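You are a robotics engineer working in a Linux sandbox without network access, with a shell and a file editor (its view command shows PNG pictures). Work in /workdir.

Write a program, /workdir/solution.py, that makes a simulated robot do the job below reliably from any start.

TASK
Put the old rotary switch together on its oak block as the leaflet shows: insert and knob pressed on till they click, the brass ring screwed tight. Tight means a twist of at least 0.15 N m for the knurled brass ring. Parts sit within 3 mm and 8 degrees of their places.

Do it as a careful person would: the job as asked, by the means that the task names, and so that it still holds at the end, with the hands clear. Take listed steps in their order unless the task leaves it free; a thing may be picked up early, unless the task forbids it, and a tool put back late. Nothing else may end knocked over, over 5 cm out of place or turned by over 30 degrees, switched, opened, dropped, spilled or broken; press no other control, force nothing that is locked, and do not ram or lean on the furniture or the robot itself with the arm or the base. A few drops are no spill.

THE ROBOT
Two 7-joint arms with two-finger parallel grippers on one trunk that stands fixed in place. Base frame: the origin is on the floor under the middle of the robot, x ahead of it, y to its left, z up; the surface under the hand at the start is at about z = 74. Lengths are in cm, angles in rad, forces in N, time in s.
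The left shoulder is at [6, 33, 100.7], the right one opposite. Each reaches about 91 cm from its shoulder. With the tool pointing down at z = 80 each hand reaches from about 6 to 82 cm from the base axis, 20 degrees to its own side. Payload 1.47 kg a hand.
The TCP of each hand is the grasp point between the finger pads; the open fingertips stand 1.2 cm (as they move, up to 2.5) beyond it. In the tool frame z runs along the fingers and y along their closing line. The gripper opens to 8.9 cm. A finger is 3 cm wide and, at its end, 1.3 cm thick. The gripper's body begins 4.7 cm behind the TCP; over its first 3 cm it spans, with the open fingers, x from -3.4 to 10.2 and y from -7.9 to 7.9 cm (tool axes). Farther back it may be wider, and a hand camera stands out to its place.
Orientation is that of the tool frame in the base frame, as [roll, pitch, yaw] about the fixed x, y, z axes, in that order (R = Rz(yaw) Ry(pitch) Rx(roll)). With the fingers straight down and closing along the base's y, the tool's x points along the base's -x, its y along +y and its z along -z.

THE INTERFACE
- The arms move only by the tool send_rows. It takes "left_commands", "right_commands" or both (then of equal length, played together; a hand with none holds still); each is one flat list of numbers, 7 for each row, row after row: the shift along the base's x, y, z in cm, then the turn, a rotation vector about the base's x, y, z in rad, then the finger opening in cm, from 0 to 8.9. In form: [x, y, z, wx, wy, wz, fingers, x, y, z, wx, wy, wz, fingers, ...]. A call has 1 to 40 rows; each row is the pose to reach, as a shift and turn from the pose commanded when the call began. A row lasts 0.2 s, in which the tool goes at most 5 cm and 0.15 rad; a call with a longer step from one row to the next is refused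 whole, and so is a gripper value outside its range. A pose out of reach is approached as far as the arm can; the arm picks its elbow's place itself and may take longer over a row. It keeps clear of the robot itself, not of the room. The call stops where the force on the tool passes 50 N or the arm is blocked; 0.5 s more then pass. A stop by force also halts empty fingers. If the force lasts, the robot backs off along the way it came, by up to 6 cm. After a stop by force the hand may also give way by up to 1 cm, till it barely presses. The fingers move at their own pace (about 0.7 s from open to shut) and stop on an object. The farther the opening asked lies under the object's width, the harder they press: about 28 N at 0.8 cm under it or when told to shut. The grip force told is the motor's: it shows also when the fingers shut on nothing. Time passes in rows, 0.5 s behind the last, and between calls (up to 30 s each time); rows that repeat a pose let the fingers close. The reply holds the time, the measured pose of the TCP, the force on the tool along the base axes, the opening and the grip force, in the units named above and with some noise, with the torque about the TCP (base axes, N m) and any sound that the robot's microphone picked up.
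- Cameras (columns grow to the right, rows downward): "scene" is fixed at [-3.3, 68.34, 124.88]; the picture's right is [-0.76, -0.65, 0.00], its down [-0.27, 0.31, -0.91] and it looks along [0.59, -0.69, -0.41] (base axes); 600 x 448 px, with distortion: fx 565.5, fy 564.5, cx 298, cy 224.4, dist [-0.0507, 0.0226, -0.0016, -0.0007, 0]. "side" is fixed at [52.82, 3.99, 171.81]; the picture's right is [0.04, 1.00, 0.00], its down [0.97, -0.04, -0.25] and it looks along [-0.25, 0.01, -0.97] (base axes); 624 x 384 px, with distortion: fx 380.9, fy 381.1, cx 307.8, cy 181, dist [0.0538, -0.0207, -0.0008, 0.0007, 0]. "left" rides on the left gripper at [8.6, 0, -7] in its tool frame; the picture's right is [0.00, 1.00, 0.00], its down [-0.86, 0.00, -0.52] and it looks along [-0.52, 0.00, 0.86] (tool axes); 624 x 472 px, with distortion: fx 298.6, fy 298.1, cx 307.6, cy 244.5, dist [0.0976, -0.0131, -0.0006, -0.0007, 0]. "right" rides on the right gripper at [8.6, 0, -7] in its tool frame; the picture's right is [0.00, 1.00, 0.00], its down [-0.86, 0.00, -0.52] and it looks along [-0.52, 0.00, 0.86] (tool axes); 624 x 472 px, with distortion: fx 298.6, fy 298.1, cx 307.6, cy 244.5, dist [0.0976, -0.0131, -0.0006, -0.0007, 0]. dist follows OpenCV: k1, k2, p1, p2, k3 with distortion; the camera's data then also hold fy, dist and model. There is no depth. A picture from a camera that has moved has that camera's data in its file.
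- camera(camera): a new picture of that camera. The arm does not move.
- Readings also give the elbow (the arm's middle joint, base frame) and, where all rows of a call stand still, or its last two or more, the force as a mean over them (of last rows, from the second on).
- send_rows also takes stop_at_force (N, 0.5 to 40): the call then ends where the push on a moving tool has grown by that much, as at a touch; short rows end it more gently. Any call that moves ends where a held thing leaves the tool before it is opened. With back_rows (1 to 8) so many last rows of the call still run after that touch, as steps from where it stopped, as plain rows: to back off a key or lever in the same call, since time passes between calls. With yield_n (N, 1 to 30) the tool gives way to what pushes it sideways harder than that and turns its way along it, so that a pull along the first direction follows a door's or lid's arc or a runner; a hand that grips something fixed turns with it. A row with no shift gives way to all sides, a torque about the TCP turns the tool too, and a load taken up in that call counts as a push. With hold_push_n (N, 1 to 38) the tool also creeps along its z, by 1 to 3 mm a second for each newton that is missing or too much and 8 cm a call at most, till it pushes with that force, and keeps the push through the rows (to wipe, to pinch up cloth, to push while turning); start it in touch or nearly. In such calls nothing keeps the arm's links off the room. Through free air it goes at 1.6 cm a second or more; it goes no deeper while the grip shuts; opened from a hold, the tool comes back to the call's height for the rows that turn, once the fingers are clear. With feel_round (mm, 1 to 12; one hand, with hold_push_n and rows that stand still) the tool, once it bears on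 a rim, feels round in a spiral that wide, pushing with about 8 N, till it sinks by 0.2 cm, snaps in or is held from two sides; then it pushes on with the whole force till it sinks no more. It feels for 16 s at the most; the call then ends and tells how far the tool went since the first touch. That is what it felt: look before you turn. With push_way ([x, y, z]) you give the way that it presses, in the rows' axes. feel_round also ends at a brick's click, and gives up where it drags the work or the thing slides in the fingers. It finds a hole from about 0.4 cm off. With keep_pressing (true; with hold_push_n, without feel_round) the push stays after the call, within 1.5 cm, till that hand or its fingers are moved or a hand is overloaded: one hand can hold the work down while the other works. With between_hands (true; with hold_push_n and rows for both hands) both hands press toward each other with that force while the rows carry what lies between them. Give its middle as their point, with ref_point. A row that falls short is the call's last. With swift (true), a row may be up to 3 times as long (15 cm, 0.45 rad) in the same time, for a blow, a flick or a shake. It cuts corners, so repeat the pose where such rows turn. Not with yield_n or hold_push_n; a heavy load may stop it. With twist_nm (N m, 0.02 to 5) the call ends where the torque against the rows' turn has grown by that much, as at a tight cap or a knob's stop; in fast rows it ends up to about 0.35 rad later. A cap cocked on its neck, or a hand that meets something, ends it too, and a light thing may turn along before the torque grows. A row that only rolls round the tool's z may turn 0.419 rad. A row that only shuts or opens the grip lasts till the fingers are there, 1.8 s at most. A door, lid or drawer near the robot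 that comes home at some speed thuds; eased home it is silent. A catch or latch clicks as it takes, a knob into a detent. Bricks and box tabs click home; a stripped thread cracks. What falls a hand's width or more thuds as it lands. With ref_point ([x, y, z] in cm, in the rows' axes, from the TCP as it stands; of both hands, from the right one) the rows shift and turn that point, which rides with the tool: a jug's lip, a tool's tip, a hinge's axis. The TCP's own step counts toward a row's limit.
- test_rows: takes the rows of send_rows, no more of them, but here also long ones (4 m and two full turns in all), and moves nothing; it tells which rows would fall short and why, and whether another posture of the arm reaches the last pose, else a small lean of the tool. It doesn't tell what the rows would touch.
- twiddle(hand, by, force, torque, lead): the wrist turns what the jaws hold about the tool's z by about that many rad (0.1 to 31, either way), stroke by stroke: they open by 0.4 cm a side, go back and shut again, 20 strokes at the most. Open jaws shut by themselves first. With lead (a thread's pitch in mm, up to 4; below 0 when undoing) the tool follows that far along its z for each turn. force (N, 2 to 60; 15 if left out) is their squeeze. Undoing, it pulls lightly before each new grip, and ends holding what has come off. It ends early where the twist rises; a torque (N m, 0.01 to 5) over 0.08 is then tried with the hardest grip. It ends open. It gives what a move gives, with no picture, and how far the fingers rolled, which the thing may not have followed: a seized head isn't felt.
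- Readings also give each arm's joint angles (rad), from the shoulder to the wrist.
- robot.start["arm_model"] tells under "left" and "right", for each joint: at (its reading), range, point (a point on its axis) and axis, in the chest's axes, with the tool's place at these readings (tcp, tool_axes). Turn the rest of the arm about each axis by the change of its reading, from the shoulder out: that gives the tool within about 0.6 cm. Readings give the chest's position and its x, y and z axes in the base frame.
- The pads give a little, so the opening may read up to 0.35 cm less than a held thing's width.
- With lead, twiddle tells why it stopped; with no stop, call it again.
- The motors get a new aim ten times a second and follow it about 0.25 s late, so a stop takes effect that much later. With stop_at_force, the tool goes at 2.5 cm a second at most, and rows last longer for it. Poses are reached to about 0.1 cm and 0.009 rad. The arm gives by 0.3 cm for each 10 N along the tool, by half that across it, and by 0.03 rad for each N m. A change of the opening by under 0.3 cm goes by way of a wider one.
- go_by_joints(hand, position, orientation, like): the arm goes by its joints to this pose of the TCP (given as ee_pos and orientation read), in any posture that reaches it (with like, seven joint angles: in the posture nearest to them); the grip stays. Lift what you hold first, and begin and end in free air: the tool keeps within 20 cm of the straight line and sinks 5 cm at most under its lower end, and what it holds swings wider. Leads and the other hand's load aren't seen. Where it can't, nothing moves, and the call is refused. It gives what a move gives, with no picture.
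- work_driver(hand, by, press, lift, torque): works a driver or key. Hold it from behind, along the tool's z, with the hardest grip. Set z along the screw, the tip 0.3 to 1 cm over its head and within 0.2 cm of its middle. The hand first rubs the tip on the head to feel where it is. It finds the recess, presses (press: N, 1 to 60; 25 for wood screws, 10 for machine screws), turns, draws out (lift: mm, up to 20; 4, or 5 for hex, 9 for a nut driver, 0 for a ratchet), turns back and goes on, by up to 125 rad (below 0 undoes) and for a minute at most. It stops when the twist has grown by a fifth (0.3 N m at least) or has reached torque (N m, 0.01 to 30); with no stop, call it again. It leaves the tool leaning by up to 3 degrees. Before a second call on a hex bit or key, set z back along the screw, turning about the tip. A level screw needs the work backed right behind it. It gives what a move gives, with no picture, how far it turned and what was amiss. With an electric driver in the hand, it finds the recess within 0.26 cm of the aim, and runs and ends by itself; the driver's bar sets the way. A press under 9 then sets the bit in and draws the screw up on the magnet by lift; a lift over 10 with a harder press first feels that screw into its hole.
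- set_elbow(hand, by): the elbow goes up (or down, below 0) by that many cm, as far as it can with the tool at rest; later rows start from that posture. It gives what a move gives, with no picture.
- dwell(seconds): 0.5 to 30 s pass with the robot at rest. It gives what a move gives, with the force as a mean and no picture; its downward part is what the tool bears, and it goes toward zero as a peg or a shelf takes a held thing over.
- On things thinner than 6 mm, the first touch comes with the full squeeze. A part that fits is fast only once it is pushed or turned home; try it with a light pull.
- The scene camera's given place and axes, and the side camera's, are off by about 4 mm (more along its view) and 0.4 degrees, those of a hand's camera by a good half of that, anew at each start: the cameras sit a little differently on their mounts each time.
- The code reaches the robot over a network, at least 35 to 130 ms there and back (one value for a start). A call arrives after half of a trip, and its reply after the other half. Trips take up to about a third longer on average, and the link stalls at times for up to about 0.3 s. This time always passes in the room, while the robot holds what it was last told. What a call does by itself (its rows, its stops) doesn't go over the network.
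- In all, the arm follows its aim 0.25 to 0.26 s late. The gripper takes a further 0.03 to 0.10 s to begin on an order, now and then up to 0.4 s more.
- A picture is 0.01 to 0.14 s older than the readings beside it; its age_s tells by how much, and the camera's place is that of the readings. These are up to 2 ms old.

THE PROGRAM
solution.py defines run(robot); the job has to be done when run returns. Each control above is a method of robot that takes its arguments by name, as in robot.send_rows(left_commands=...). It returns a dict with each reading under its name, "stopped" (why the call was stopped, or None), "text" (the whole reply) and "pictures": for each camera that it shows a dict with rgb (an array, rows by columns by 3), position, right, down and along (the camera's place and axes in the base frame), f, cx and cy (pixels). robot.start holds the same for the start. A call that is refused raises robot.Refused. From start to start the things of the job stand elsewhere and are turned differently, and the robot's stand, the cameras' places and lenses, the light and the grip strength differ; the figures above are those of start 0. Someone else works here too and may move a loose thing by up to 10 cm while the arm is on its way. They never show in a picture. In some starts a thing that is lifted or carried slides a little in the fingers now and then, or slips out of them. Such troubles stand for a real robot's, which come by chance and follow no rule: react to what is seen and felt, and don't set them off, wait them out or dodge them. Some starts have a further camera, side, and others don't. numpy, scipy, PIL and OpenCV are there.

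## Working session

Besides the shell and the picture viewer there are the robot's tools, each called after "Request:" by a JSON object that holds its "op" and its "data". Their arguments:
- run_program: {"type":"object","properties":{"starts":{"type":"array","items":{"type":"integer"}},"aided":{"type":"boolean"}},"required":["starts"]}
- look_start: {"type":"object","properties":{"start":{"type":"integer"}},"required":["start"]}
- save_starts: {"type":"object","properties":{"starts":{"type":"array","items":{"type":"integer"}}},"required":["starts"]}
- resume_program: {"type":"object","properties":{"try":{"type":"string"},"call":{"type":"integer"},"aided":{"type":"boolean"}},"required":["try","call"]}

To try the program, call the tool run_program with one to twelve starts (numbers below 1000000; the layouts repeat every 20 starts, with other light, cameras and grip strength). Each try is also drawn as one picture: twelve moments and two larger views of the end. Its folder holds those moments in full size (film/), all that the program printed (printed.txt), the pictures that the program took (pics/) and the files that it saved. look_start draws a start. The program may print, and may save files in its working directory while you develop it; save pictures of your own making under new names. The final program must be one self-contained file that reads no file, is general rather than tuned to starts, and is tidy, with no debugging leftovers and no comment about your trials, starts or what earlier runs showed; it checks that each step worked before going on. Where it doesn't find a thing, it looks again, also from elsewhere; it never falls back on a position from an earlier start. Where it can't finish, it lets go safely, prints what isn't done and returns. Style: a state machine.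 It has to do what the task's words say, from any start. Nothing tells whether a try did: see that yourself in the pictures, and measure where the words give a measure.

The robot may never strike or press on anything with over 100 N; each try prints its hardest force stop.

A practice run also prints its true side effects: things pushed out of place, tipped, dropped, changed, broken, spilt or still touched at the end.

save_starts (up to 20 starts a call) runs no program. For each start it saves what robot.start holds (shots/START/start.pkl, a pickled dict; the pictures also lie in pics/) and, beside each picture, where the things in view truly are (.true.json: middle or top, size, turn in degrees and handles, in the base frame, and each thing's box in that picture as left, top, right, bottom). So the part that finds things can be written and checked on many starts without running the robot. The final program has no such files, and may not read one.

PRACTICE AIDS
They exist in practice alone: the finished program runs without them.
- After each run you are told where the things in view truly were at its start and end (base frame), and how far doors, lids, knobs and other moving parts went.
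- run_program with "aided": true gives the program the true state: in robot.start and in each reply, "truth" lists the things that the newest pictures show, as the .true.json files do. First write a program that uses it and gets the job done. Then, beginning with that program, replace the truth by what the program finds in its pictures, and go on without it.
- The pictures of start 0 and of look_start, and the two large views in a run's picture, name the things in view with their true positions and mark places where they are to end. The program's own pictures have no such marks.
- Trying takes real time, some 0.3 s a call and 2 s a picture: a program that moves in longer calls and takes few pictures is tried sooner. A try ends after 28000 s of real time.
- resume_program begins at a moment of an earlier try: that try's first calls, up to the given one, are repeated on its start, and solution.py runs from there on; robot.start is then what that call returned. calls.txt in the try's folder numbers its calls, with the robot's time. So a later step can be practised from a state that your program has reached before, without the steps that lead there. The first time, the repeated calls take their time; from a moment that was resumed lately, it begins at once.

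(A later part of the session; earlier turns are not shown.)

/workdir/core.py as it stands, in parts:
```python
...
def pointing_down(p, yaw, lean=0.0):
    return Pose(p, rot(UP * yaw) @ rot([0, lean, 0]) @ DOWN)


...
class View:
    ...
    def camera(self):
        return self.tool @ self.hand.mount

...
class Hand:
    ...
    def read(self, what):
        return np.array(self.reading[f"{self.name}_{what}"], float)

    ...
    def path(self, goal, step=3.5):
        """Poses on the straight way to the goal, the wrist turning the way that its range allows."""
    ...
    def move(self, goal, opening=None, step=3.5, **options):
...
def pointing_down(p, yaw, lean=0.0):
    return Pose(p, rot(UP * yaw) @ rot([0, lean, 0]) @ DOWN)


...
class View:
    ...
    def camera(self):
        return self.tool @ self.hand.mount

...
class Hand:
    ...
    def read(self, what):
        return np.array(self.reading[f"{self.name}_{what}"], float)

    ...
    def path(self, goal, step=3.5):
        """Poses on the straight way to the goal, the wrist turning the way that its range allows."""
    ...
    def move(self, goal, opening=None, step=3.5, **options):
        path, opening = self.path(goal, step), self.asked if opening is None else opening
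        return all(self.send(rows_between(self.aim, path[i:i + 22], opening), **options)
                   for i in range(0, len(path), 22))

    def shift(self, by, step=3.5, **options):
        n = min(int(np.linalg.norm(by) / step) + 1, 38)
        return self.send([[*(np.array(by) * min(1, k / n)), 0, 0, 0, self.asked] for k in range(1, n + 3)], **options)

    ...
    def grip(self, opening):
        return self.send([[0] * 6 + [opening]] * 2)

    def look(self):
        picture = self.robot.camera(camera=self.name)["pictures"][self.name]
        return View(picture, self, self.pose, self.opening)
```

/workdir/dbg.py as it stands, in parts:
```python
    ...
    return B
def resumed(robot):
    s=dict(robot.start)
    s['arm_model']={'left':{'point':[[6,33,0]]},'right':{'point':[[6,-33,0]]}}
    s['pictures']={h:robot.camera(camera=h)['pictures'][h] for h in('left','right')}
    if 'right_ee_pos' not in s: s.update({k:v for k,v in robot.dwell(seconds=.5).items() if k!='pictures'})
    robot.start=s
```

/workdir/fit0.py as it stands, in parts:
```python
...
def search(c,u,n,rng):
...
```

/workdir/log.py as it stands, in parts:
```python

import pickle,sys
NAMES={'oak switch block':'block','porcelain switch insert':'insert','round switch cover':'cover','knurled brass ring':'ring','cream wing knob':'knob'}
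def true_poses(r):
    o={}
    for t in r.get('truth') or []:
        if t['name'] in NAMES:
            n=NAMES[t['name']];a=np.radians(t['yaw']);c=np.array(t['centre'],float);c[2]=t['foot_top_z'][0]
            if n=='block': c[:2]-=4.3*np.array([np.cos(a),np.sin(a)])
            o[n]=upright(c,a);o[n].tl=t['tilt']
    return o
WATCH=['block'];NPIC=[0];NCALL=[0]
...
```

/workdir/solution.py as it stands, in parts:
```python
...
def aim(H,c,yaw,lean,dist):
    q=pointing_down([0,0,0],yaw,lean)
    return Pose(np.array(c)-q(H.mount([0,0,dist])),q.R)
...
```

Request:
{"op": "run_program", "data": {"starts": [1,2,4], "aided": true}}

```text
start 1: the program ran to its end; ended at 382 s after 216 calls; force stops 0; side effects: none; picture: runs/013_start1/film.png
truly, at the start (base frame, cm): oak switch block middle [42.5, -4.0, 75.5], turned -29.0 degrees; round switch cover middle [41.9, -17.8, 75.3], turned -92.0 degrees; porcelain switch insert middle [38.7, 8.3, 76.4], turned -94.0 degrees; knurled brass ring middle [30.0, 0.0, 74.4], turned 71.0 degrees; cream wing knob middle [30.9, -14.9, 75.2], turned 178.0 degrees; switch leaflet middle [68.9, 8.2, 87.3], turned -94.0 degrees
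truly, at the end (base frame, cm): oak switch block middle [42.3, -3.7, 75.5], turned -33.0 degrees; round switch cover middle [38.7, -1.4, 77.4], turned -9.0 degrees; porcelain switch insert middle [38.7, -1.4, 78.4], turned -34.0 degrees; knurled brass ring middle [38.7, -1.4, 79.1], turned -13.0 degrees; cream wing knob middle [38.7, -1.4, 81.0], turned 148.0 degrees; switch leaflet middle [68.9, 8.2, 87.3], turned -94.0 degrees; two-hole fuse cover middle [35.0, 56.0, 75.8], turned -8.0 degrees; porcelain fuse cap middle [49.0, 59.0, 75.6], turned 90.0 degrees
n [38.75, -1.41, 84.87] y-32 F[0.5, -0.9, -0.3] Tz-0.03 o1.01 E[17, -32, 128] j-1.6 block=[38.79, -1.56, 74.0]/-33/0 knob=[38.8, -1.5, 81.5]/148/0 inhand=[-0.09, -0.04, 3.37] 
  [367] r place<run [38.64, -1.43, 84.85] y-32 F[-0.1, 0.2, -0.1] Tz-0.02 o1.01 E[17, -32, 128] j-1.6 block=[38.79, -1.56, 74.0]/-33/0 knob=[38.7, -1.5, 81.5]/148/0 inhand=[-0.09, -0.02, 3.35] 
goal <[38.647 -1.468 83.119] yaw -32.3 z [0. 0.]>
  [370] r place<run [38.56, -1.43, 83.09] y-32 F[-0.8, -0.2, 1.1] Tz0.01 o1.01 E[18, -32, 128] j-1.5 block=[38.59, -1.46, 74.0]/-33/0 knob=[38.6, -1.5, 79.7]/148/0 inhand=[-0.07, -0.04, 3.39] | heard: snap, pop stopped in row 15 (right hand): the force on the tool changed by as much as was asked; the commanded pose now lies on the row's line, as far along as the tool got
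depth -0.0289557079483842
  [372] r place<run [38.57, -1.41, 83.09] y-32 F[-1.6, -1.4, 5.7] Tz0.03 o1.01 E[18, -32, 128] j-1.5 block=[38.59, -1.46, 74.0]/-33/0 knob=[38.7, -1.5, 79.7]/148/0 inhand=[-0.16, -0.0, 3.39] 
depth -0.03
  [373] r place<run [38.59, -1.39, 83.09] y-32 F[-2.3, -1.5, 6.8] Tz0.04 o1.01 E[18, -32, 128] j-1.5 block=[38.69, -1.46, 74.0]/-33/0 knob=[38.7, -1.5, 79.7]/148/0 inhand=[-0.15, -0.03, 3.39] 
depth -0.03
  [374] r place<run [38.6, -1.35, 83.09] y-32 F[-2.5, -2.6, 10.2] Tz0.02 o1.01 E[18, -32, 128] j-1.5 block=[38.69, -1.46, 74.0]/-33/0 knob=[38.7, -1.4, 79.7]/148/0 inhand=[-0.1, 0.02, 3.39] 
depth -0.03
  [376] r place<run [38.62, -1.33, 83.08] y-32 F[-3.4, -2.7, 15.7] Tz0.01 o1.01 E[18, -32, 128] j-1.5 block=[38.69, -1.46, 74.0]/-33/0 knob=[38.7, -1.4, 79.7]/148/0 inhand=[-0.1, -0.01, 3.38] 
depth -0.04
  [377] r place<run [38.68, -1.3, 83.08] y-32 F[-3.5, -5.0, 19.5] Tz0.04 o1.01 E[19, -31, 128] j-1.5 block=[38.69, -1.46, 74.0]/-33/0 knob=[38.7, -1.4, 79.7]/148/0 inhand=[-0.06, -0.07, 3.38] 
depth -0.04
  [378] r place<run [38.67, -1.34, 83.09] y-32 F[-0.3, -0.2, 5.2] Tz0.05 o1.01 E[18, -31, 128] j-1.5 block=[38.69, -1.36, 74.0]/-33/0 knob=[38.7, -1.4, 79.7]/148/0 inhand=[-0.06, -0.04, 3.39] 
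  [380] r place<run [38.67, -1.35, 83.09] y-32 F[0.3, 0.5, -1.1] Tz0.03 o2.6 E[18, -32, 128] j-1.5 block=[38.69, -1.36, 74.0]/-33/0 knob=[38.7, -1.4, 79.7]/148/0 inhand=[-0.05, -0.02, 3.39] 
  [382] r place<run [38.5, -1.35, 90.95] y-32 F[-0.8, -0.1, 1.1] Tz0.01 o2.6 E[11, -30, 130] j-1.8 block=[38.69, -1.36, 74.0]/-33/0 knob=[38.7, -1.4, 79.7]/148/0 
  LOOK v035 place<run
after 0.9390681003584229 0.9222222222222223 <[-0.009  0.019  5.754] yaw 0.6 z [-0.  0.]>

start 2: the program ran to its end; ended at 445 s after 248 calls; force stops 0; side effects: none; picture: runs/013_start2/film.png
truly, at the start (base frame, cm): oak switch block middle [51.5, 5.6, 75.5], turned 68.0 degrees; round switch cover middle [45.4, -19.7, 75.3], turned 96.0 degrees; porcelain switch insert middle [39.6, -7.5, 76.4], turned 20.0 degrees; knurled brass ring middle [50.5, 21.0, 74.4], turned -42.0 degrees; cream wing knob middle [37.7, 2.4, 75.2], turned -109.0 degrees; switch leaflet middle [77.4, -6.1, 87.3], turned -80.0 degrees
truly, at the end (base frame, cm): oak switch block middle [53.5, 3.9, 75.5], turned 51.0 degrees; round switch cover middle [50.9, 0.6, 77.4], turned -133.0 degrees; porcelain switch insert middle [50.8, 0.5, 78.5], turned 50.0 degrees; knurled brass ring middle [50.8, 0.5, 79.2], turned -153.0 degrees; cream wing knob middle [50.8, 0.5, 81.0], turned -129.0 degrees; switch leaflet middle [77.4, -6.1, 87.3], turned -80.0 degrees
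, 81.6]/-129/0 inhand=[0.09, -0.01, 3.39] 
goal <[50.843  0.634 83.159] yaw 50.7 z [0. 0.]>
  [431] l place<run [50.84, 0.68, 83.19] y51 F[0.6, 0.6, -1.8] Tz-0.03 o0.99 E[33, 39, 111] j-0.9 block=[50.79, 0.66, 74.0]/51/0 knob=[50.8, 0.6, 79.7]/-129/0 inhand=[0.09, -0.02, 3.49] | heard: snap stopped in row 15 (left hand): the force on the tool changed by as much as was asked; the commanded pose now lies on the row's line, as far along as the tool got
depth 0.031020840175173703
  [432] l place<run [50.84, 0.67, 83.19] y51 F[-0.8, 0.3, 2.1] Tz-0.01 o0.99 E[33, 39, 111] j-0.9 block=[50.79, 0.66, 74.0]/51/0 knob=[50.8, 0.6, 79.7]/-129/0 inhand=[0.09, -0.02, 3.49] 
depth 0.03
  [434] l place<run [50.85, 0.67, 83.19] y51 F[-0.1, 0.7, 3.7] Tz-0.01 o0.99 E[33, 39, 111] j-0.9 block=[50.79, 0.66, 74.0]/51/0 knob=[50.8, 0.6, 79.7]/-129/0 inhand=[0.09, -0.01, 3.49] 
depth 0.03
  [435] l place<run [50.85, 0.66, 83.19] y51 F[-2.3, 2.2, 8.5] Tz-0.01 o0.99 E[33, 39, 111] j-0.9 block=[50.79, 0.56, 74.0]/51/0 knob=[50.8, 0.6, 79.7]/-129/0 inhand=[0.09, -0.0, 3.49] 
depth 0.03
  [436] l place<run [50.86, 0.64, 83.19] y51 F[-2.3, 3.9, 9.7] Tz-0.04 o0.99 E[33, 39, 111] j-0.9 block=[50.79, 0.56, 74.0]/51/0 knob=[50.8, 0.6, 79.7]/-129/0 inhand=[0.08, 0.02, 3.49] 
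depth 0.03
  [438] l place<run [50.86, 0.64, 83.19] y51 F[-0.8, 2.0, 11.6] Tz0.02 o0.99 E[33, 39, 111] j-0.9 block=[50.79, 0.56, 74.0]/51/0 knob=[50.8, 0.6, 79.7]/-129/0 inhand=[0.08, 0.03, 3.49] 
depth 0.03
  [439] l place<run [50.87, 0.63, 83.19] y51 F[-2.0, 2.2, 13.4] Tz0.05 o0.99 E[33, 39, 111] j-0.9 block=[50.79, 0.56, 74.0]/51/0 knob=[50.8, 0.5, 79.7]/-129/0 inhand=[0.15, -0.02, 3.49] 
depth 0.03
  [441] l place<run [50.89, 0.58, 83.17] y51 F[-2.7, 4.2, 18.3] Tz0.02 o0.99 E[33, 39, 111] j-0.9 block=[50.79, 0.56, 74.0]/51/0 knob=[50.8, 0.5, 79.7]/-129/0 inhand=[0.13, 0.03, 3.47] 
depth 0.01
  [442] l place<run [50.89, 0.58, 83.18] y51 F[-0.2, 1.7, 9.3] Tz0.03 o0.99 E[33, 39, 111] j-0.9 block=[50.79, 0.56, 74.0]/51/0 knob=[50.8, 0.5, 79.7]/-129/0 inhand=[0.13, 0.03, 3.48] 
  [443] l place<run [50.9, 0.58, 83.18] y51 F[-0.3, 1.3, -0.3] Tz0.01 o2.59 E[33, 39, 111] j-0.9 block=[50.79, 0.56, 74.0]/51/0 knob=[50.8, 0.5, 79.7]/-129/0 inhand=[0.13, 0.03, 3.48] 
  [445] l place<run [50.77, 0.77, 90.75] y51 F[0.3, 0.5, -1.0] Tz0.0 o2.59 E[32, 39, 115] j-1.0 block=[50.79, 0.56, 74.0]/51/0 knob=[50.8, 0.5, 79.7]/-129/0 
  LOOK v039 place<run
after 0.9176029962546817 0.978021978021978 <[-0.011  0.012  5.689] yaw -0.4 z [0. 0.]>

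start 4: the program ran to its end; ended at 364 s after 225 calls; force stops 0; side effects: none; picture: runs/013_start4/film.png
truly, at the start (base frame, cm): oak switch block middle [53.2, -14.9, 75.5], turned -80.0 degrees; round switch cover middle [42.0, -36.2, 75.3], turned -94.0 degrees; porcelain switch insert middle [36.2, -7.8, 76.4], turned -18.0 degrees; knurled brass ring middle [36.3, 6.7, 74.4], turned 171.0 degrees; cream wing knob middle [41.4, -16.6, 75.2], turned 142.0 degrees; switch leaflet middle [72.8, -8.0, 87.3], turned -100.0 degrees
truly, at the end (base frame, cm): oak switch block middle [52.6, -14.4, 75.5], turned -84.0 degrees; round switch cover middle [52.0, -9.5, 77.3], turned 20.0 degrees; porcelain switch insert middle [38.6, -6.6, 76.4], turned -4.0 degrees; knurled brass ring middle [52.1, -9.9, 79.1], turned -72.0 degrees; cream wing knob middle [52.2, -10.1, 80.8], turned 98.0 degrees; switch leaflet middle [72.8, -8.0, 87.3], turned -100.0 degrees; two-hole fuse cover middle [40.0, 41.0, 75.8], turned -8.0 degrees; porcelain fuse cap middle [54.0, 44.0, 75.6], turned 90.0 degrees; slate fuse board middle [44.0, 62.0, 77.1], turned -92.0 degrees
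aw -81.5 z [0. 0.]>
  [350] r place<run [52.07, -10.2, 83.07] y-82 F[-0.5, 0.3, 0.2] Tz-0.01 o1.0 E[29, -45, 116] j-0.6 block=[52.05, -10.22, 74.0]/-84/0 knob=[52.1, -10.2, 79.6]/98/0 inhand=[0.01, 0.02, 3.47] | stopped in row 16 (right hand): the force on the tool changed by as much as was asked; the commanded pose now lies on the row's line, as far along as the tool got
depth -0.05899181575219359
  [352] r place<run [52.07, -10.19, 83.07] y-82 F[-0.4, 0.1, 1.7] Tz0.02 o1.0 E[29, -45, 116] j-0.6 block=[52.05, -10.22, 74.0]/-84/0 knob=[52.1, -10.2, 79.6]/98/0 inhand=[-0.0, 0.02, 3.47] 
depth -0.06
  [353] r place<run [52.09, -10.18, 83.07] y-82 F[-0.3, -2.5, 6.6] Tz-0.02 o1.0 E[29, -45, 116] j-0.6 block=[52.05, -10.22, 74.0]/-84/0 knob=[52.1, -10.2, 79.6]/98/0 inhand=[-0.01, 0.0, 3.47] 
depth -0.06
  [354] r place<run [52.11, -10.16, 83.07] y-82 F[-2.7, -2.3, 10.7] Tz0.02 o1.0 E[29, -45, 116] j-0.6 block=[52.05, -10.22, 74.0]/-84/0 knob=[52.1, -10.2, 79.6]/98/0 inhand=[-0.03, -0.02, 3.47] 
depth -0.06
  [356] r place<run [52.13, -10.13, 83.06] y-82 F[-3.0, -3.4, 11.4] Tz0.0 o1.0 E[29, -45, 116] j-0.6 block=[52.15, -10.22, 74.0]/-84/0 knob=[52.1, -10.1, 79.6]/98/0 inhand=[0.04, -0.03, 3.46] 
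depth -0.07
  [357] r place<run [52.16, -10.11, 83.05] y-82 F[-3.4, -2.6, 16.5] Tz0.05 o1.0 E[29, -45, 116] j-0.6 block=[52.15, -10.22, 74.0]/-84/0 knob=[52.2, -10.1, 79.6]/98/0 inhand=[0.01, 0.04, 3.45] 
depth -0.08
  [358] r place<run [52.18, -10.08, 83.05] y-82 F[-2.7, -4.2, 17.1] Tz0.01 o1.0 E[29, -45, 116] j-0.6 block=[52.15, -10.12, 74.0]/-84/0 knob=[52.2, -10.1, 79.6]/98/0 inhand=[-0.01, 0.0, 3.45] 
depth -0.08
  [360] r place<run [52.2, -10.06, 83.06] y-82 F[-3.0, -4.2, 19.4] Tz0.03 o1.0 E[29, -45, 116] j-0.6 block=[52.15, -10.12, 74.0]/-84/0 knob=[52.2, -10.1, 79.6]/98/0 inhand=[-0.03, -0.03, 3.46] 
depth -0.07
  [361] r place<run [52.19, -10.07, 83.07] y-82 F[1.0, -0.1, 8.8] Tz0.0 o1.0 E[28, -45, 116] j-0.6 block=[52.15, -10.12, 74.0]/-84/0 knob=[52.2, -10.1, 79.6]/98/0 inhand=[-0.02, -0.02, 3.47] 
  [362] r place<run [52.17, -10.09, 83.07] y-82 F[-0.8, 0.1, -0.5] Tz0.02 o2.6 E[28, -45, 116] j-0.6 block=[52.15, -10.12, 74.0]/-84/0 knob=[52.2, -10.1, 79.6]/98/0 inhand=[-0.01, 0.01, 3.47] 
  [364] r place<run [52.11, -10.21, 90.49] y-82 F[0.4, -0.1, 0.3] Tz-0.02 o2.6 E[27, -44, 118] j-0.6 block=[52.15, -10.12, 74.0]/-84/0 knob=[52.2, -10.1, 79.6]/98/0 
  LOOK v041 place<run
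after 0.4258823529411765 0.987012987012987 <[-0.03   0.162  5.41 ] yaw -0.4 z [-0.  0.]>
```

```bash
cd /workdir && cat > sl.py <<'E'
import sys,re,os
run,a,b=sys.argv[1:4];drop=sys.argv[4].split(',') if len(sys.argv)>4 else []
f=f'runs/{run}/log.txt'
if not os.path.exists(f):f=f'runs/{run}/printed.txt'
on=False
for l in open(f):
    if not on and re.search(a,l):on=True
    elif on and re.search(b,l):break
    if not on:continue
    l=l.strip().replace('<run','').replace(', ',',');l=re.sub(r'\.0(?=[],])','',l);l=re.sub(r' +',' ',l)
    l=re.sub(r'stopped in row (\d+) \(\w+ hand\): the (\w+).*',r'STOP\1:\2',l)
    if 'E' in drop:l=re.sub(r' E\[[^]]*\] j\S+','',l)
    if 'b' in drop:l=re.sub(r'block=\[[^]]*\]/(\S+)/\S+',r'b\1',l)
    if 'h' in drop:l=re.sub(r' inhand=\S+','',l)
    if 't' in drop:l=re.sub(r'^\[\d+\] ','',l)
    if 'z' in drop:l=re.sub(r'(\w)\w+=\[[^,]*,[^,]*,([^]]*)\]',r'\1\2',l)
    if 'p' in drop:l=re.sub(r'\[[-\d.]+,[-\d.]+,([\d.]+)\] y',r'z\1 y',l)
    if 'LOOK' in l and 'L' in drop:continue
    print(l[:260])
E
python sl.py 013_start4 "insert at grasp" "===== cover" E,b,t | head -24; for s in 1 2 4; do echo; echo START $s; python sl.py 013_start$s "^axis" "===== knob" E,b,t,h,z,p,L | sed 's/. screw //' > tmp/s$s.txt; grep -c . tmp/s$s.txt;  grep -n -E "heard|STOP" tmp/s$s.txt; done
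```

```text
insert at grasp 0.908 <[36.236 -7.775 74. ] yaw -17.0 z [-0. -0.]>
r fetch [36.23,-7.85,76.61] y-73 F[-0.7,-0.7,0.2] Tz-0.02 o4.58 b-80 insert=[36.2,-7.8,74]/-18/0 inhand=[0.06,-0.03,2.61]
LOOK v006 fetch
insert gripped 0.8571428571428571 <[ 0.049 -0.01 2.61 ] yaw -56.9 z [-0. 0.3]>
r place [36.21,-7.86,77.68] y-73 F[-0.3,-0.7,-0.8] Tz-0.01 o4.58 b-80 insert=[36.2,-7.8,75.1]/-18/0 inhand=[0.06,-0,2.58]
r place [36.24,-7.8,79.72] y-74 F[0,-0.4,0] Tz-0.02 o3.07 b-80 insert=[36.9,-7.4,74]/-13/0 inhand=[0.19,0.74,5.72]
r place [36.25,-7.75,79.74] y-73 F[0.8,1.1,0.5] Tz0.0 o3.07 b-80 insert=[36.9,-7.4,74]/-13/0 inhand=[0.14,0.72,5.74] | STOP1:held
LOST
LOOK v007 run<<module>
r run<<module> [36.19,-7.93,82.61] y-74 F[0,1,0.1] Tz0.0 o3.07 b-80 insert=[36.9,-7.4,74]/-13/0
r fetch [36.16,-8.01,87.93] y-74 F[0.5,0.5,-0.6] Tz0.02 o3.07 b-80 insert=[36.9,-7.4,74]/-13/0
r fetch [36.84,-7.41,88] y-69 F[-0.7,-0.6,-0.4] Tz0.01 o6.59 b-80 insert=[36.9,-7.4,74]/-13/0
LOOK v008 fetch
insert above 0.9859154929577465 <[36.903 -7.326 74. ] yaw -13.3 z [-0. -0.]>
r fetch [37.02,-7.19,82.72] y-69 F[-0.1,0.8,-0.4] Tz0.01 o6.59 b-80 insert=[36.9,-7.4,74]/-13/0
r fetch [36.84,-7.33,76.69] y-69 F[-0.9,0,0.1] Tz0.03 o6.59 b-80 insert=[36.9,-7.4,74]/-13/0 inhand=[-0.09,0.03,2.69]
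LOOK v009 fetch
insert at grasp 0.8866396761133604 <[36.905 -7.39 74. ] yaw -12.1 z [-0. -0.]>
r fetch [36.88,-7.32,76.72] y-69 F[-0.8,-0.7,-0.2] Tz-0.01 o4.55 b-80 insert=[36.9,-7.4,74]/-13/0 inhand=[-0.08,-0.01,2.72]
LOOK v010 fetch
insert gripped 0.8461538461538461 <[-0.068 -0.012 2.72 ] yaw -56.0 z [-0. 0.]>
r place [36.87,-7.42,77.6] y-69 F[0.1,-0.3,-0.9] Tz-0.01 o4.55 b-80 insert=[36.9,-7.5,74.9]/-13/0 inhand=[-0.09,-0,2.7]
r place [36.78,-7.36,79.83] y-69 F[-0.3,-0.2,-0.8] Tz-0.01 o4.55 b-80 insert=[36.8,-7.4,77.1]/-13/0 inhand=[-0.05,0,2.73]
r place [36.87,-7.33,82.77] y-69 F[-0.9,0.6,-0.6] Tz0.0 o3.1 b-80 insert=[38.6,-6.6,74]/-4/0

START 1
101
52:z81.23 y104 F[-0.6,0.4,0.5] Tz-0.06 o2.51 b-30 i76/-31/0 r78.7/59/0 | STOP20:torque

START 2
106
4:z81.32 y24 F[-1.4,1,4.9] Tz0.02 o2.55 b68 i76/67/0 r79.2/44/0 | heard: pop
7:z81.15 y-171 F[0.3,-0.8,-0.7] Tz0.01 o3.86 b68 i76/67/0 r79.2/44/0 | heard: snap
16:z81.21 y24 F[-0.3,-0.4,6] Tz0.06 o2.51 b68 i76/66/0 r79.1/-78/0 | heard: pop
19:z81.17 y-170 F[0.1,0,-0.7] Tz-0.03 o3.85 b67 i76/66/0 r79.1/-78/0 | heard: snap
22:z81.23 y100 F[0.2,-0.8,0.7] Tz-0.01 o2.51 b68 i76/67/0 r79.1/117/0 | STOP16:torque
34:z81.24 y27 F[-0.1,-0.6,1.1] Tz-0.06 o2.62 b68 i76/67/0 r78.9/-1/0 | STOP20:torque
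58:z81.28 y-170 F[-1.8,-0.9,1.3] Tz0.04 o2.49 b69 i76/68/0 r78.7/-65/0 | STOP10:torque

START 4
89
40:z81.2 y109 F[0.1,1.3,1.2] Tz-0.01 o2.56 b-83 i74/-4/0 r78.6/11/0 | STOP19:torque
61:z81.93 y-68 F[-0.1,-0.3,-0.4] Tz0.02 o3.84 b-84 i74/-4/0 r78.6/-31/0 | STOP7:force
```

```bash
cd /workdir && for s in 1 2; do echo START $s; tail -48 tmp/s$s.txt | grep -v "o3\.[78]" | sed -e 's/F\[[^,]*,[^,]*,/F/' -e 's/\]//' -e 's/ i76[^ ]*//' | paste - - | cut -c1-150; done
```

```text
START 1
axis 0.9468599033816425 <[38.641 -1.768 74.  yaw -29.7 z [0. 0.]>	z81.64 y-50 F0.5 Tz0.01 o2.51 b-30 r78.7/59/0
z81.57 y-50 F9.9 Tz0.05 o2.51 b-30 r78.7/58/0	z81.56 y-55 F9 Tz0.08 o2.51 b-30 r78.7/54/0
z81.56 y-59 F9.7 Tz0.15 o2.51 b-30 r78.7/49/0	z81.55 y-64 F8.9 Tz0.15 o2.51 b-30 r78.7/45/0
z81.53 y-68 F11.1 Tz0.23 o2.51 b-30 r78.7/42/0	z81.46 y-73 F11.6 Tz0.11 o2.58 b-31 r78.7/41/0
z81.4 y-77 F9.3 Tz0.09 o2.58 b-31 r78.7/41/0	z81.34 y-82 F11.4 Tz0.06 o2.58 b-31 r78.7/41/0
z81.23 y-87 F9.9 Tz-0.01 o2.55 b-31 r78.7/41/0	z81.21 y-91 F10.3 Tz0.14 o2.55 b-31 r78.7/40/0
axis 0.9516908212560387 <[38.731 -1.688 74.  yaw -30.8 z [0. 0.]>	z81.38 y-51 F-1.2 Tz0.0 o2.59 b-30 r78.7/41/0
z81.22 y-51 F12.5 Tz-0.06 o2.59 b-30 r78.7/41/0	z81.21 y-55 F12.5 Tz0.08 o2.59 b-31 r78.7/37/0
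z81.2 y-59 F13.5 Tz0.16 o2.59 b-31 r78.7/33/0	z81.2 y-64 F15 Tz0.14 o2.59 b-31 r78.7/28/0
z81.2 y-69 F13.2 Tz0.16 o2.59 b-31 r78.7/25/0	z81.21 y-73 F12.2 Tz0.15 o2.56 b-31 r78.7/23/0
z81.21 y-78 F12.4 Tz0.11 o2.56 b-31 r78.7/23/0	z81.21 y-82 F13 Tz0.21 o2.5 b-32 r78.7/22/0
z81.21 y-87 F14 Tz0.21 o2.5 b-32 r78.7/18/0	z81.21 y-91 F12.5 Tz0.19 o2.5 b-32 r78.7/13/0
axis 0.9636803874092009 <[38.801 -1.594 74.  yaw -31.7 z [ 0. -0.]>	z81.41 y-51 F0.4 Tz0.0 o2.6 b-31 r78.7/14/0
z81.2 y-51 F16.4 Tz-0.06 o2.6 b-31 r78.7/14/0	z81.21 y-55 F17.8 Tz0.09 o2.56 b-31 r78.7/13/0
z81.21 y-60 F14.9 Tz0.14 o2.53 b-32 r78.7/13/0	z81.21 y-64 F13.6 Tz0.18 o2.53 b-32 r78.7/10/0
z81.21 y-69 F15.8 Tz0.25 o2.53 b-32 r78.7/7/0	z81.19 y-73 F17.2 Tz0.22 o2.53 b-32 r78.7/3/0
z81.19 y-78 F16.6 Tz0.26 o2.53 b-32 r78.7/-2/0	z81.19 y-82 F16.4 Tz0.21 o2.53 b-32 r78.7/-6/0
z81.18 y-87 F15.7 Tz0.27 o2.53 b-33 r78.7/-9/0	z81.18 y-91 F15.7 Tz0.25 o2.53 b-33 r78.7/-14/0
START 2
turned 6.004583708072944	axis 0.9596602972399151 <[50.108 1.48 74.  yaw 69.1 z [0. 0.]>
z81.7 y-130 F0.4 Tz-0.01 o2.56 b69 r78.7/-65/0	z81.7 y-130 F10 Tz0.01 o2.56 b69 r78.7/-65/0
z81.7 y-134 F9.2 Tz0.09 o2.56 b69 r78.7/-70/0	z81.65 y-139 F8.7 Tz0.06 o2.54 b69 r78.7/-71/0
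z81.55 y-143 F9.9 Tz0.04 o2.53 b69 r78.7/-71/0	z81.51 y-148 F9.3 Tz0.08 o2.53 b69 r78.7/-74/0
z81.48 y-152 F10.7 Tz0.06 o2.53 b69 r78.7/-77/0	z81.46 y-157 F9.7 Tz0.08 o2.53 b69 r78.7/-80/0
z81.44 y-161 F9.6 Tz0.17 o2.53 b69 r78.7/-84/0	z81.43 y-166 F11.5 Tz0.17 o2.54 b69 r78.7/-87/0
z81.38 y-170 F9.9 Tz0.2 o2.54 b68 r78.7/-89/0	axis 0.9717391304347827 <[50.235 1.379 74.  yaw 68.0 z [ 0. -0.]>
z81.42 y-130 F0.3 Tz0.0 o2.55 b68 r78.7/-89/0	z81.4 y-130 F12.7 Tz-0.04 o2.55 b68 r78.7/-89/0
z81.3 y-135 F12.6 Tz0.11 o2.51 b68 r78.7/-89/0	z81.22 y-139 F13.2 Tz0.11 o2.51 b68 r78.7/-91/0
z81.21 y-144 F12.6 Tz0.11 o2.51 b68 r78.7/-95/0	z81.21 y-148 F11.9 Tz0.14 o2.51 b67 r78.7/-100/0
z81.21 y-153 F13.3 Tz0.16 o2.58 b67 r78.7/-104/0	z81.2 y-157 F13.4 Tz0.22 o2.58 b66 r78.7/-109/0
z81.2 y-162 F12.1 Tz0.2 o2.58 b65 r78.7/-114/0	z81.2 y-167 F13.1 Tz0.23 o2.58 b64 r78.7/-118/0
z81.2 y-171 F13.4 Tz0.23 o2.58 b62 r78.7/-122/0	axis 0.6203090507726269 <[50.422 1.181 74.  yaw 66.3 z [ 0. -0.]>
z81.65 y-130 F-0.6 Tz0.0 o2.56 b63 r78.7/-122/0	z81.52 y-130 F14.8 Tz-0.06 o2.56 b63 r78.7/-121/0
z81.31 y-135 F15.5 Tz-0.03 o2.53 b63 r78.7/-121/0	z81.22 y-139 F14.5 Tz0.19 o2.53 b63 r78.7/-122/0
z81.21 y-144 F15.4 Tz0.26 o2.53 b60 r78.7/-127/0	z81.2 y-148 F14.7 Tz0.28 o2.53 b59 r78.7/-131/0
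z81.21 y-153 F16.3 Tz0.27 o2.53 b57 r78.7/-136/0	z81.21 y-157 F16.3 Tz0.31 o2.53 b57 r78.7/-140/0
z81.21 y-161 F16.1 Tz0.26 o2.53 b56 r78.7/-144/0	z81.21 y-166 F16.4 Tz0.27 o2.53 b54 r78.7/-149/0
z81.21 y-171 F16.9 Tz0.3 o2.53 b51 r78.7/-153/0	
```

```bash
cd /workdir && for s in 1 2 4; do echo START $s; python sl.py 013_start$s "=====" "XXXX" E,b,t,h,p,z | grep -E "heard|=====|inhand|after|LOST|gripped|hardest|reach" | cut -c1-150; done; head -5 runs/013_start1/calls.txt; ls runs/013_start1 | grep -v pkl
```

```text
START 1
===== insert
insert gripped 0.8533333333333334 <[-0.009 0.039 2.64 ] yaw 124.1 z [0.1 0.1]>
insert inhand 0.8482142857142857 <[-0.006 0.044 2.617] yaw 123.4 z [1. 0.]>
insert inhand 0.8444444444444444 <[1.000e-03 4.100e-02 2.609e+00] yaw 123.4 z [1.1 0.1]>
l place z78.67 y95 F[-0.8,1.1,2.4] Tz0.01 o4.56 b-29 i76/-29/0 | heard: snap
after 1.0 0.98125 <[-0.012 -0.028 2.028] yaw -0.1 z [ 0. -0.]>
===== cover
cover gripped 0.9551569506726457 <[-0.03 -0.016 2.56 ] yaw 29.6 z [0.1 0.2]>
cover inhand 0.9099099099099099 <[-0.06 -0.011 2.556] yaw 29.7 z [1.4 0. ]>
cover inhand 0.9282511210762332 <[-0.056 -0.014 2.573] yaw 29.7 z [0.8 0.1]>
after 0.9957627118644068 0.8923076923076924 <[-0.023 0.059 1.891] yaw -3.6 z [ 0. -0.]>
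===== ring
ring gripped 1.0 <[-0.028 -0.012 2.74 ] yaw -70.2 z [ 0.4 -0.1]>
ring inhand 0.968421052631579 <[-0.028 -0.013 2.743] yaw -69.5 z [1.3 0.1]>
ring inhand 0.9578947368421052 <[-0.05 -0.013 2.765] yaw -69.4 z [1.5 0.1]>
after 0.9880478087649402 0.9506172839506173 <[-0.01 0.011 5.343] yaw -0.2 z [-0. -0.]>
===== knob
knob gripped 0.9782608695652174 <[-0.042 0.008 3.38 ] yaw 179.4 z [-0. -0.2]>
knob inhand 0.9512195121951219 <[-0.123 -0.007 3.481] yaw -179.1 z [ 0.3 -0.3]>
knob inhand 0.9487179487179487 <[-0.163 -0.006 3.519] yaw -179.2 z [ 0.4 -0.3]>
r place z83.09 y-32 F[-0.8,-0.2,1.1] Tz0.01 o1.01 b-33 k79.7/148/0 | heard: snap,pop STOP15:force
after 0.9390681003584229 0.9222222222222223 <[-0.009 0.019 5.754] yaw 0.6 z [-0. 0.]>
START 2
===== insert
insert gripped 0.8481012658227848 <[0.014 0.069 2.78 ] yaw 56.6 z [ 0. -0.1]>
insert inhand 0.8995633187772926 <[0.07 0.071 3.222] yaw 57.8 z [-0.1 0.1]>
insert inhand 0.8528138528138528 <[0.053 0.07 3.226] yaw 58.3 z [0.6 0.1]>
l place z79.31 y126 F[0.5,-1.7,2.6] Tz0.0 o4.59 b68 i76/68/0 | heard: snap
after 1.0 0.9757575757575757 <[ 2.000e-03 -1.000e-02 2.037e+00] yaw 0.8 z [-0. -0.]>
===== cover
cover gripped 0.9523809523809523 <[0.012 0.005 2.53 ] yaw -171.7 z [ 0. -0.1]>
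cover inhand 0.8095238095238095 <[-0.036 0.008 2.558] yaw -172.1 z [ 1. -0.1]>
cover inhand 0.8293838862559242 <[-0.041 0.006 2.557] yaw -173.1 z [ 1.2 -0.2]>
after 0.9921259842519685 0.8031496062992126 <[-0.019 -0.003 1.938] yaw -1.4 z [-0. -0.]>
===== ring
ring gripped 0.9903846153846154 <[-0.076 0.067 2.67 ] yaw 94.3 z [ 0.1 -0. ]>
l place z85.9 y25 F[-1.8,-1.1,0.7] Tz0.01 o1.04 b68 r74/-16/0 | heard: thud STOP7:held
LOST
ring gripped 1.0 <[-0.044 0.071 2.711] yaw 92.4 z [-0.3 0.2]>
ring inhand 0.9428571428571428 <[-0.029 0.071 2.692] yaw 92.3 z [0.5 0.2]>
ring inhand 0.9047619047619048 <[-0.009 0.07 2.672] yaw 92.3 z [0.2 0.2]>
after 0.9616858237547893 0.9746835443037974 <[-0.013 -0.008 5.3 ] yaw -4.8 z [ 0. -0.]>
l screw z81.32 y24 F[-1.4,1,4.9] Tz0.02 o2.55 b68 i76/67/0 r79.2/44/0 | heard: pop
l screw z81.15 y-171 F[0.3,-0.8,-0.7] Tz0.01 o3.86 b68 i76/67/0 r79.2/44/0 | heard: snap
l screw z81.21 y24 F[-0.3,-0.4,6] Tz0.06 o2.51 b68 i76/66/0 r79.1/-78/0 | heard: pop
l screw z81.17 y-170 F[0.1,0,-0.7] Tz-0.03 o3.85 b67 i76/66/0 r79.1/-78/0 | heard: snap
===== knob
knob gripped 0.9411764705882353 <[0.142 0.01 3.44 ] yaw -177.4 z [-0.1 -0.2]>
knob inhand 0.9855072463768116 <[0.021 0.085 3.576] yaw 179.8 z [0.3 0.2]>
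knob inhand 0.972972972972973 <[0.056 0.09 3.559] yaw 179.5 z [-0.3 0.2]>
l place z83.19 y51 F[0.6,0.6,-1.8] Tz-0.03 o0.99 b51 k79.7/-129/0 | heard: snap STOP15:force
after 0.9176029962546817 0.978021978021978 <[-0.011 0.012 5.689] yaw -0.4 z [0. 0.]>
START 4
===== insert
insert gripped 0.8571428571428571 <[ 0.049 -0.01 2.61 ] yaw -56.9 z [-0. 0.3]>
LOST
insert gripped 0.8461538461538461 <[-0.068 -0.012 2.72 ] yaw -56.0 z [-0. 0.]>
LOST
===== cover
cover gripped 0.7934272300469484 <[-0.051 -0.004 2.53 ] yaw 135.5 z [ 0.1 -0. ]>
LOST
cover gripped 0.7414634146341463 <[-0.037 -0.004 2.57 ] yaw -131.9 z [ 0. -0.1]>
cover inhand 0.9326923076923077 <[ 0.035 -0.004 2.446] yaw -133.2 z [ 1.3 -0.3]>
cover inhand 0.9387755102040817 <[ 0.036 -0.003 2.456] yaw -132.0 z [ 1. -0.3]>
after 1.0 0.9424460431654677 <[-0.02 0.022 2.053] yaw 0.9 z [-0. 0.]>
===== ring
ring gripped 1.0 <[-2.00e-03 -5.00e-03 2.65e+00] yaw 147.0 z [ 0.2 -0. ]>
r place z85.84 y-16 F[-0.2,0,0.2] Tz0.02 o1.04 b-80 r74/-168/0 | heard: thud
LOST
ring gripped 1.0 <[-0.123 -0.007 2.67 ] yaw 151.7 z [0.1 0.1]>
ring inhand 1.0 <[-0.069 -0.012 2.603] yaw 151.4 z [1. 0.1]>
ring inhand 0.9888888888888889 <[-0.076 -0.009 2.617] yaw 151.2 z [0.7 0.1]>
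after 0.9585062240663901 0.9743589743589743 <[-0.045 0.035 4.67 ] yaw 5.7 z [-0. -0.]>
===== knob
knob gripped 1.0 <[0.041 0.015 3.51 ] yaw 179.0 z [-0.1 -0.2]>
knob inhand 0.9318181818181818 <[0.027 0.01 3.534] yaw 179.4 z [-0.1 -0.2]>
knob inhand 0.9777777777777777 <[0.015 0.014 3.528] yaw 179.2 z [ 0. -0.2]>
after 0.4258823529411765 0.987012987012987 <[-0.03 0.162 5.41 ] yaw -0.4 z [-0. 0.]>
1 5.0 s send_rows
2 9.8 s send_rows
3 12.0 s send_rows
4 12.1 s camera
5 14.5 s send_rows
calls.txt
film
film.png
pics
printed.txt
solution.py
```

```bash
cd /workdir && for s in 1 2; do python sl.py 013_start$s "===== knob" "XXXX" b,t,h,L | grep -B12 "^goal" | grep -E "target|goal|inhand"; done; grep -o "E\[[^]]*\] j[-0-9.]*" runs/013_start2/printed.txt | awk 'NR%9==0' | tr '\n' ' '
```

```text
knob inhand 0.9512195121951219 <[-0.123 -0.007 3.481] yaw -179.1 z [ 0.3 -0.3]>
target 0.9458689458689459 <[38.794 -1.553 74. ] yaw -33.1 z [ 0. -0.]>
knob inhand 0.9487179487179487 <[-0.163 -0.006 3.519] yaw -179.2 z [ 0.4 -0.3]>
target 0.9520295202952029 <[38.782 -1.56 74. ] yaw -33.0 z [ 0. -0.]>
goal <[38.647 -1.468 83.119] yaw -32.3 z [0. 0.]>
knob inhand 0.9855072463768116 <[0.021 0.085 3.576] yaw 179.8 z [0.3 0.2]>
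target 0.48632218844984804 <[50.607 1.063 74. ] yaw 59.8 z [ 0. -0.]>
knob inhand 0.972972972972973 <[0.056 0.09 3.559] yaw 179.5 z [-0.3 0.2]>
target 0.8954248366013072 <[50.738 0.649 74. ] yaw 51.1 z [ 0. -0.]>
goal <[50.843 0.634 83.159] yaw 50.7 z [0. 0.]>
E[12, 18, 126] j-1.2 E[15, 16, 123] j-0.6 E[15, 16, 123] j-0.7 E[20, -23, 125] j2.0 E[19, -36, 127] j-1.6 E[28, -30, 120] j-1.6 E[25, 53, 112] j-1.3 E[25, 50, 117] j-0.7 E[32, 40, 114] j-1.4 E[27, 33, 122] j2.5 E[28, 33, 122] j2.6 E[28, 34, 121] j2.6 E[33, 40, 111] j-1.3 E[33, 40, 111] j-1.4 E[28, 34, 121] j2.6 E[29, 36, 119] j1.8 E[29, 36, 119] j2.0 E[30, 37, 118] j1.5 E[30, 35, 118] j1.9 E[29, 37, 120] j1.3 E[32, 40, 113] j-0.6 E[33, 39, 111] j-0.9 E[32, 39, 115] j-1.0 
```

```bash
cd /workdir && python - <<'E'
s=open('log.py').read()
s=s.replace("import pickle,sys\n","import pickle,sys,builtins\n_LOG=open('log.txt','w',buffering=1)\ndef say(*a):builtins.print(*a);print(*a)\ndef print(*a,**k):builtins.print(*a,file=_LOG)\n")
s+='''
def resumed(robot):
    s=dict(robot.start)
    s['arm_model']={'left':{'point':[[6,33,0]]},'right':{'point':[[6,-33,0]]}}
    s['pictures']={h:robot.camera(camera=h)['pictures'][h] for h in('left','right')}
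    if 'right_ee_pos' not in s: s.update({k:v for k,v in robot.dwell(seconds=.5).items() if k!='pictures'})
    robot.start=s
'''
open('log.py','w').write(s)
E
cat > exp7.py <<'E'

def run(robot):
    resumed(robot);H=Hand(robot,'right');WATCH[:]=['block','insert','cover','knob']
    H.shift([0,0,.1]);T=true_poses(H.reading)
    g=pointing_down([*T['knob'].p[:2],83.1],H.aim.yaw)
    H.move(g,step=1);H.grip(0)
    for k in range(4):H.shift([0,0,.25],step=.1)
    H.look()
    for k in range(8):
        H.shift([0,0,-.2],step=.1)
        if H.read('contact_force')[2]>15:break
    H.shift([0,0,.5],step=.1)
    for k in range(4):H.shift([0,0,.25],step=.1)
    H.look()
E
cat core.py log.py exp7.py > solution.py
```

```text
(no output)
```

Request:
{"op": "resume_program", "data": {"try": "013_start1", "call": 216, "aided": true}}

```text
start 1: the program ran to its end; ended at 416 s after 24 calls; force stops 0; side effects: none; picture: runs/014_start1/film.png
truly, at the start (base frame, cm): oak switch block middle [42.5, -4.0, 75.5], turned -29.0 degrees; round switch cover middle [41.9, -17.8, 75.3], turned -92.0 degrees; porcelain switch insert middle [38.7, 8.3, 76.4], turned -94.0 degrees; knurled brass ring middle [30.0, 0.0, 74.4], turned 71.0 degrees; cream wing knob middle [30.9, -14.9, 75.2], turned 178.0 degrees; switch leaflet middle [68.9, 8.2, 87.3], turned -94.0 degrees
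truly, at the end (base frame, cm): oak switch block middle [42.5, -4.2, 75.5], turned -37.0 degrees; round switch cover middle [39.1, -1.5, 77.4], turned -5.0 degrees; porcelain switch insert middle [39.1, -1.6, 78.5], turned -39.0 degrees; knurled brass ring middle [39.1, -1.6, 79.2], turned 54.0 degrees; cream wing knob middle [30.9, -14.9, 75.2], turned 178.0 degrees; two-hole fuse cover middle [35.0, 56.0, 75.8], turned -8.0 degrees; porcelain fuse cap middle [49.0, 59.0, 75.6], turned 90.0 degrees; switch leaflet middle [68.9, 8.2, 87.3], turned -94.0 degrees
```

```bash
cd /workdir && r=$(ls runs | tail -1); echo $r; python sl.py $r "." XXXX E,t,h,p,z
```

```text
014_start1
r run<<module> z91.95 y-9 F[0.2,-0.3,-0.5] Tz0.03 o2.62 b74/-37/0 i76/-39/0 c76/-5/0 k74/178/0 | hardest press of base,trunk or arm so far: 69 N stops so far: 1
r run<<module> z83.76 y-8 F[0.7,0.3,0.2] Tz0.01 o2.62 b74/-37/0 i76/-39/0 c76/-5/0 k74/178/0 | the right forearm leant on something,up to 18 N hardest press of base,trunk or arm so far: 69 N stops so far: 2 STOP22:arm
r run<<module> z83.73 y-8 F[0.8,-0.4,-0.2] Tz0.0 o0.03 b74/-37/0 i76/-39/0 c76/-5/0 k74/178/0 | the right forearm leant on something,up to 13 N hardest press of base,trunk or arm so far: 69 N stops so far: 2
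r run<<module> z83.94 y-8 F[-0.8,-0.7,0.8] Tz-0.01 o0.03 b74/-37/0 i76/-39/0 c76/-5/0 k74/178/0 | the right forearm leant on something,up to 20 N hardest press of base,trunk or arm so far: 69 N stops so far: 2
r run<<module> z84.16 y-8 F[0.5,0.2,-0.2] Tz-0.01 o0.03 b74/-37/0 i76/-39/0 c76/-5/0 k74/178/0 | the right forearm leant on something,up to 31 N hardest press of base,trunk or arm so far: 69 N stops so far: 2
r run<<module> z84.45 y-7 F[0.5,0.5,0.2] Tz-0.02 o0.03 b74/-37/0 i76/-39/0 c76/-5/0 k74/178/0 | the right forearm leant on something,up to 47 N hardest press of base,trunk or arm so far: 69 N stops so far: 2
r run<<module> z84.59 y-7 F[-0.8,-1,1.1] Tz0.03 o0.03 b74/-37/0 i76/-39/0 c76/-5/0 k74/178/0 | the right forearm leant on something,up to 58 N hardest press of base,trunk or arm so far: 69 N stops so far: 3 STOP5:arm
LOOK v000 run<<module>
r run<<module> z84.41 y-7 F[-0.2,-0.3,-0.5] Tz-0.01 o0.03 b74/-37/0 i76/-39/0 c76/-5/0 k74/178/0 | hardest press of base,trunk or arm so far: 69 N stops so far: 3
r run<<module> z84.17 y-7 F[-0.1,-1.5,-0.1] Tz0.02 o0.03 b74/-37/0 i76/-39/0 c76/-5/0 k74/178/0 | hardest press of base,trunk or arm so far: 69 N stops so far: 3
r run<<module> z83.97 y-7 F[-0.2,1,0.1] Tz0.0 o0.03 b74/-37/0 i76/-39/0 c76/-5/0 k74/178/0 | hardest press of base,trunk or arm so far: 69 N stops so far: 3
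r run<<module> z83.83 y-7 F[-0.3,-0.5,0.1] Tz-0.01 o0.03 b74/-37/0 i76/-39/0 c76/-5/0 k74/178/0 | hardest press of base,trunk or arm so far: 69 N stops so far: 3
r run<<module> z83.61 y-7 F[0.8,0.1,0.3] Tz0.01 o0.03 b74/-37/0 i76/-39/0 c76/-5/0 k74/178/0 | hardest press of base,trunk or arm so far: 69 N stops so far: 3
r run<<module> z83.42 y-7 F[0.1,0.4,0.3] Tz0.02 o0.03 b74/-37/0 i76/-39/0 c76/-5/0 k74/178/0 | hardest press of base,trunk or arm so far: 69 N stops so far: 3
r run<<module> z83.21 y-7 F[0.7,0.2,-0.6] Tz-0.02 o0.03 b74/-37/0 i76/-39/0 c76/-5/0 k74/178/0 | hardest press of base,trunk or arm so far: 69 N stops so far: 3
r run<<module> z83.03 y-7 F[-0.5,0.3,0.2] Tz0.05 o0.03 b74/-37/0 i76/-39/0 c76/-5/0 k74/178/0 | hardest press of base,trunk or arm so far: 69 N stops so far: 3
r run<<module> z83.57 y-7 F[-0.3,-0.4,-0.9] Tz0.0 o0.03 b74/-37/0 i76/-39/0 c76/-5/0 k74/178/0 | hardest press of base,trunk or arm so far: 69 N stops so far: 3
r run<<module> z83.64 y-7 F[0.8,0.3,-0.4] Tz-0.03 o0.03 b74/-37/0 i76/-39/0 c76/-5/0 k74/178/0 | hardest press of base,trunk or arm so far: 69 N stops so far: 3
r run<<module> z83.9 y-7 F[0.6,0.1,0.9] Tz0.01 o0.03 b74/-37/0 i76/-39/0 c76/-5/0 k74/178/0 | hardest press of base,trunk or arm so far: 69 N stops so far: 3
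r run<<module> z84.19 y-7 F[0.2,0.3,-0.2] Tz0.01 o0.03 b74/-37/0 i76/-39/0 c76/-5/0 k74/178/0 | hardest press of base,trunk or arm so far: 69 N stops so far: 3
r run<<module> z84.49 y-7 F[0.3,0.1,0.2] Tz-0.01 o0.03 b74/-37/0 i76/-39/0 c76/-5/0 k74/178/0 | hardest press of base,trunk or arm so far: 69 N stops so far: 3
LOOK v001 run<<module>
```

View /workdir/runs/014_start1/film.png

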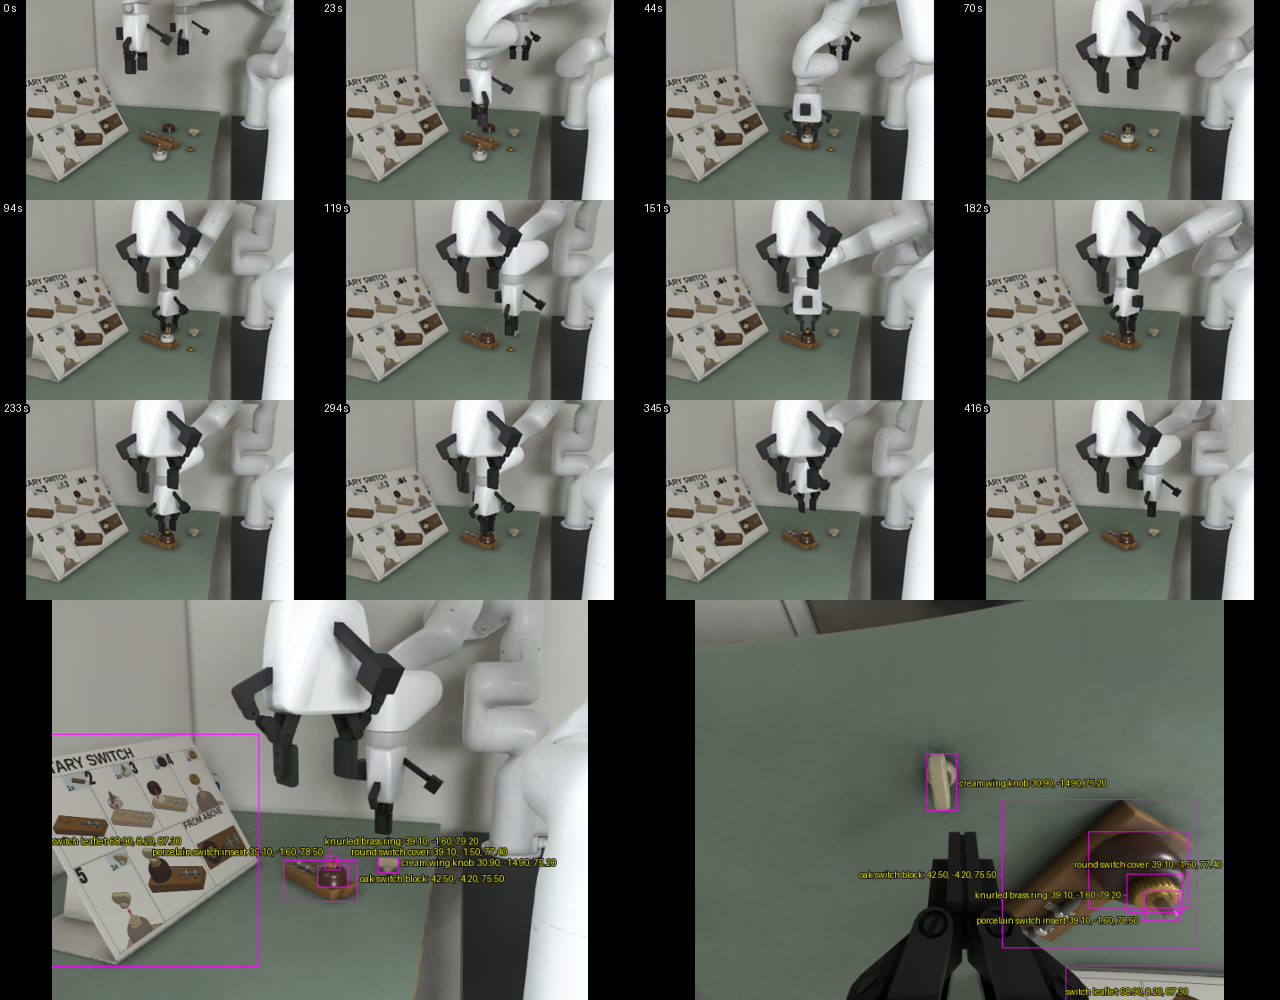

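```bash
cd /workdir && head -2 runs/014_start1/log.txt | cut -c1-150; python sl.py 013_start1 "=====" XXXX b,h,z,p,L | grep -o -E "^\[[0-9]+\] [lr] [a-z<]+|E\[[^]]*\] j[-0-9.]*" | paste - - | awk '{k=$2 $3 $4; if(NR%4==0)print}' | cut -c1-50 | paste - - - | column -t
```

```text
  [382] r run<<module> [40.78, 3.08, 91.95] y-9 F[0.2, -0.3, -0.5] Tz0.03 o2.62 E[7, -20, 128] j-2.4 block=[39.07, -1.61, 74.0]/-37/0 insert=[39.1, -1
  [387] r run<<module> [31.85, -13.23, 83.76] y-8 F[0.7, 0.3, 0.2] Tz0.01 o2.62 E[12, -44, 128] j-1.9 block=[39.07, -1.61, 74.0]/-37/0 insert=[39.1, -bash: column: command not found
```

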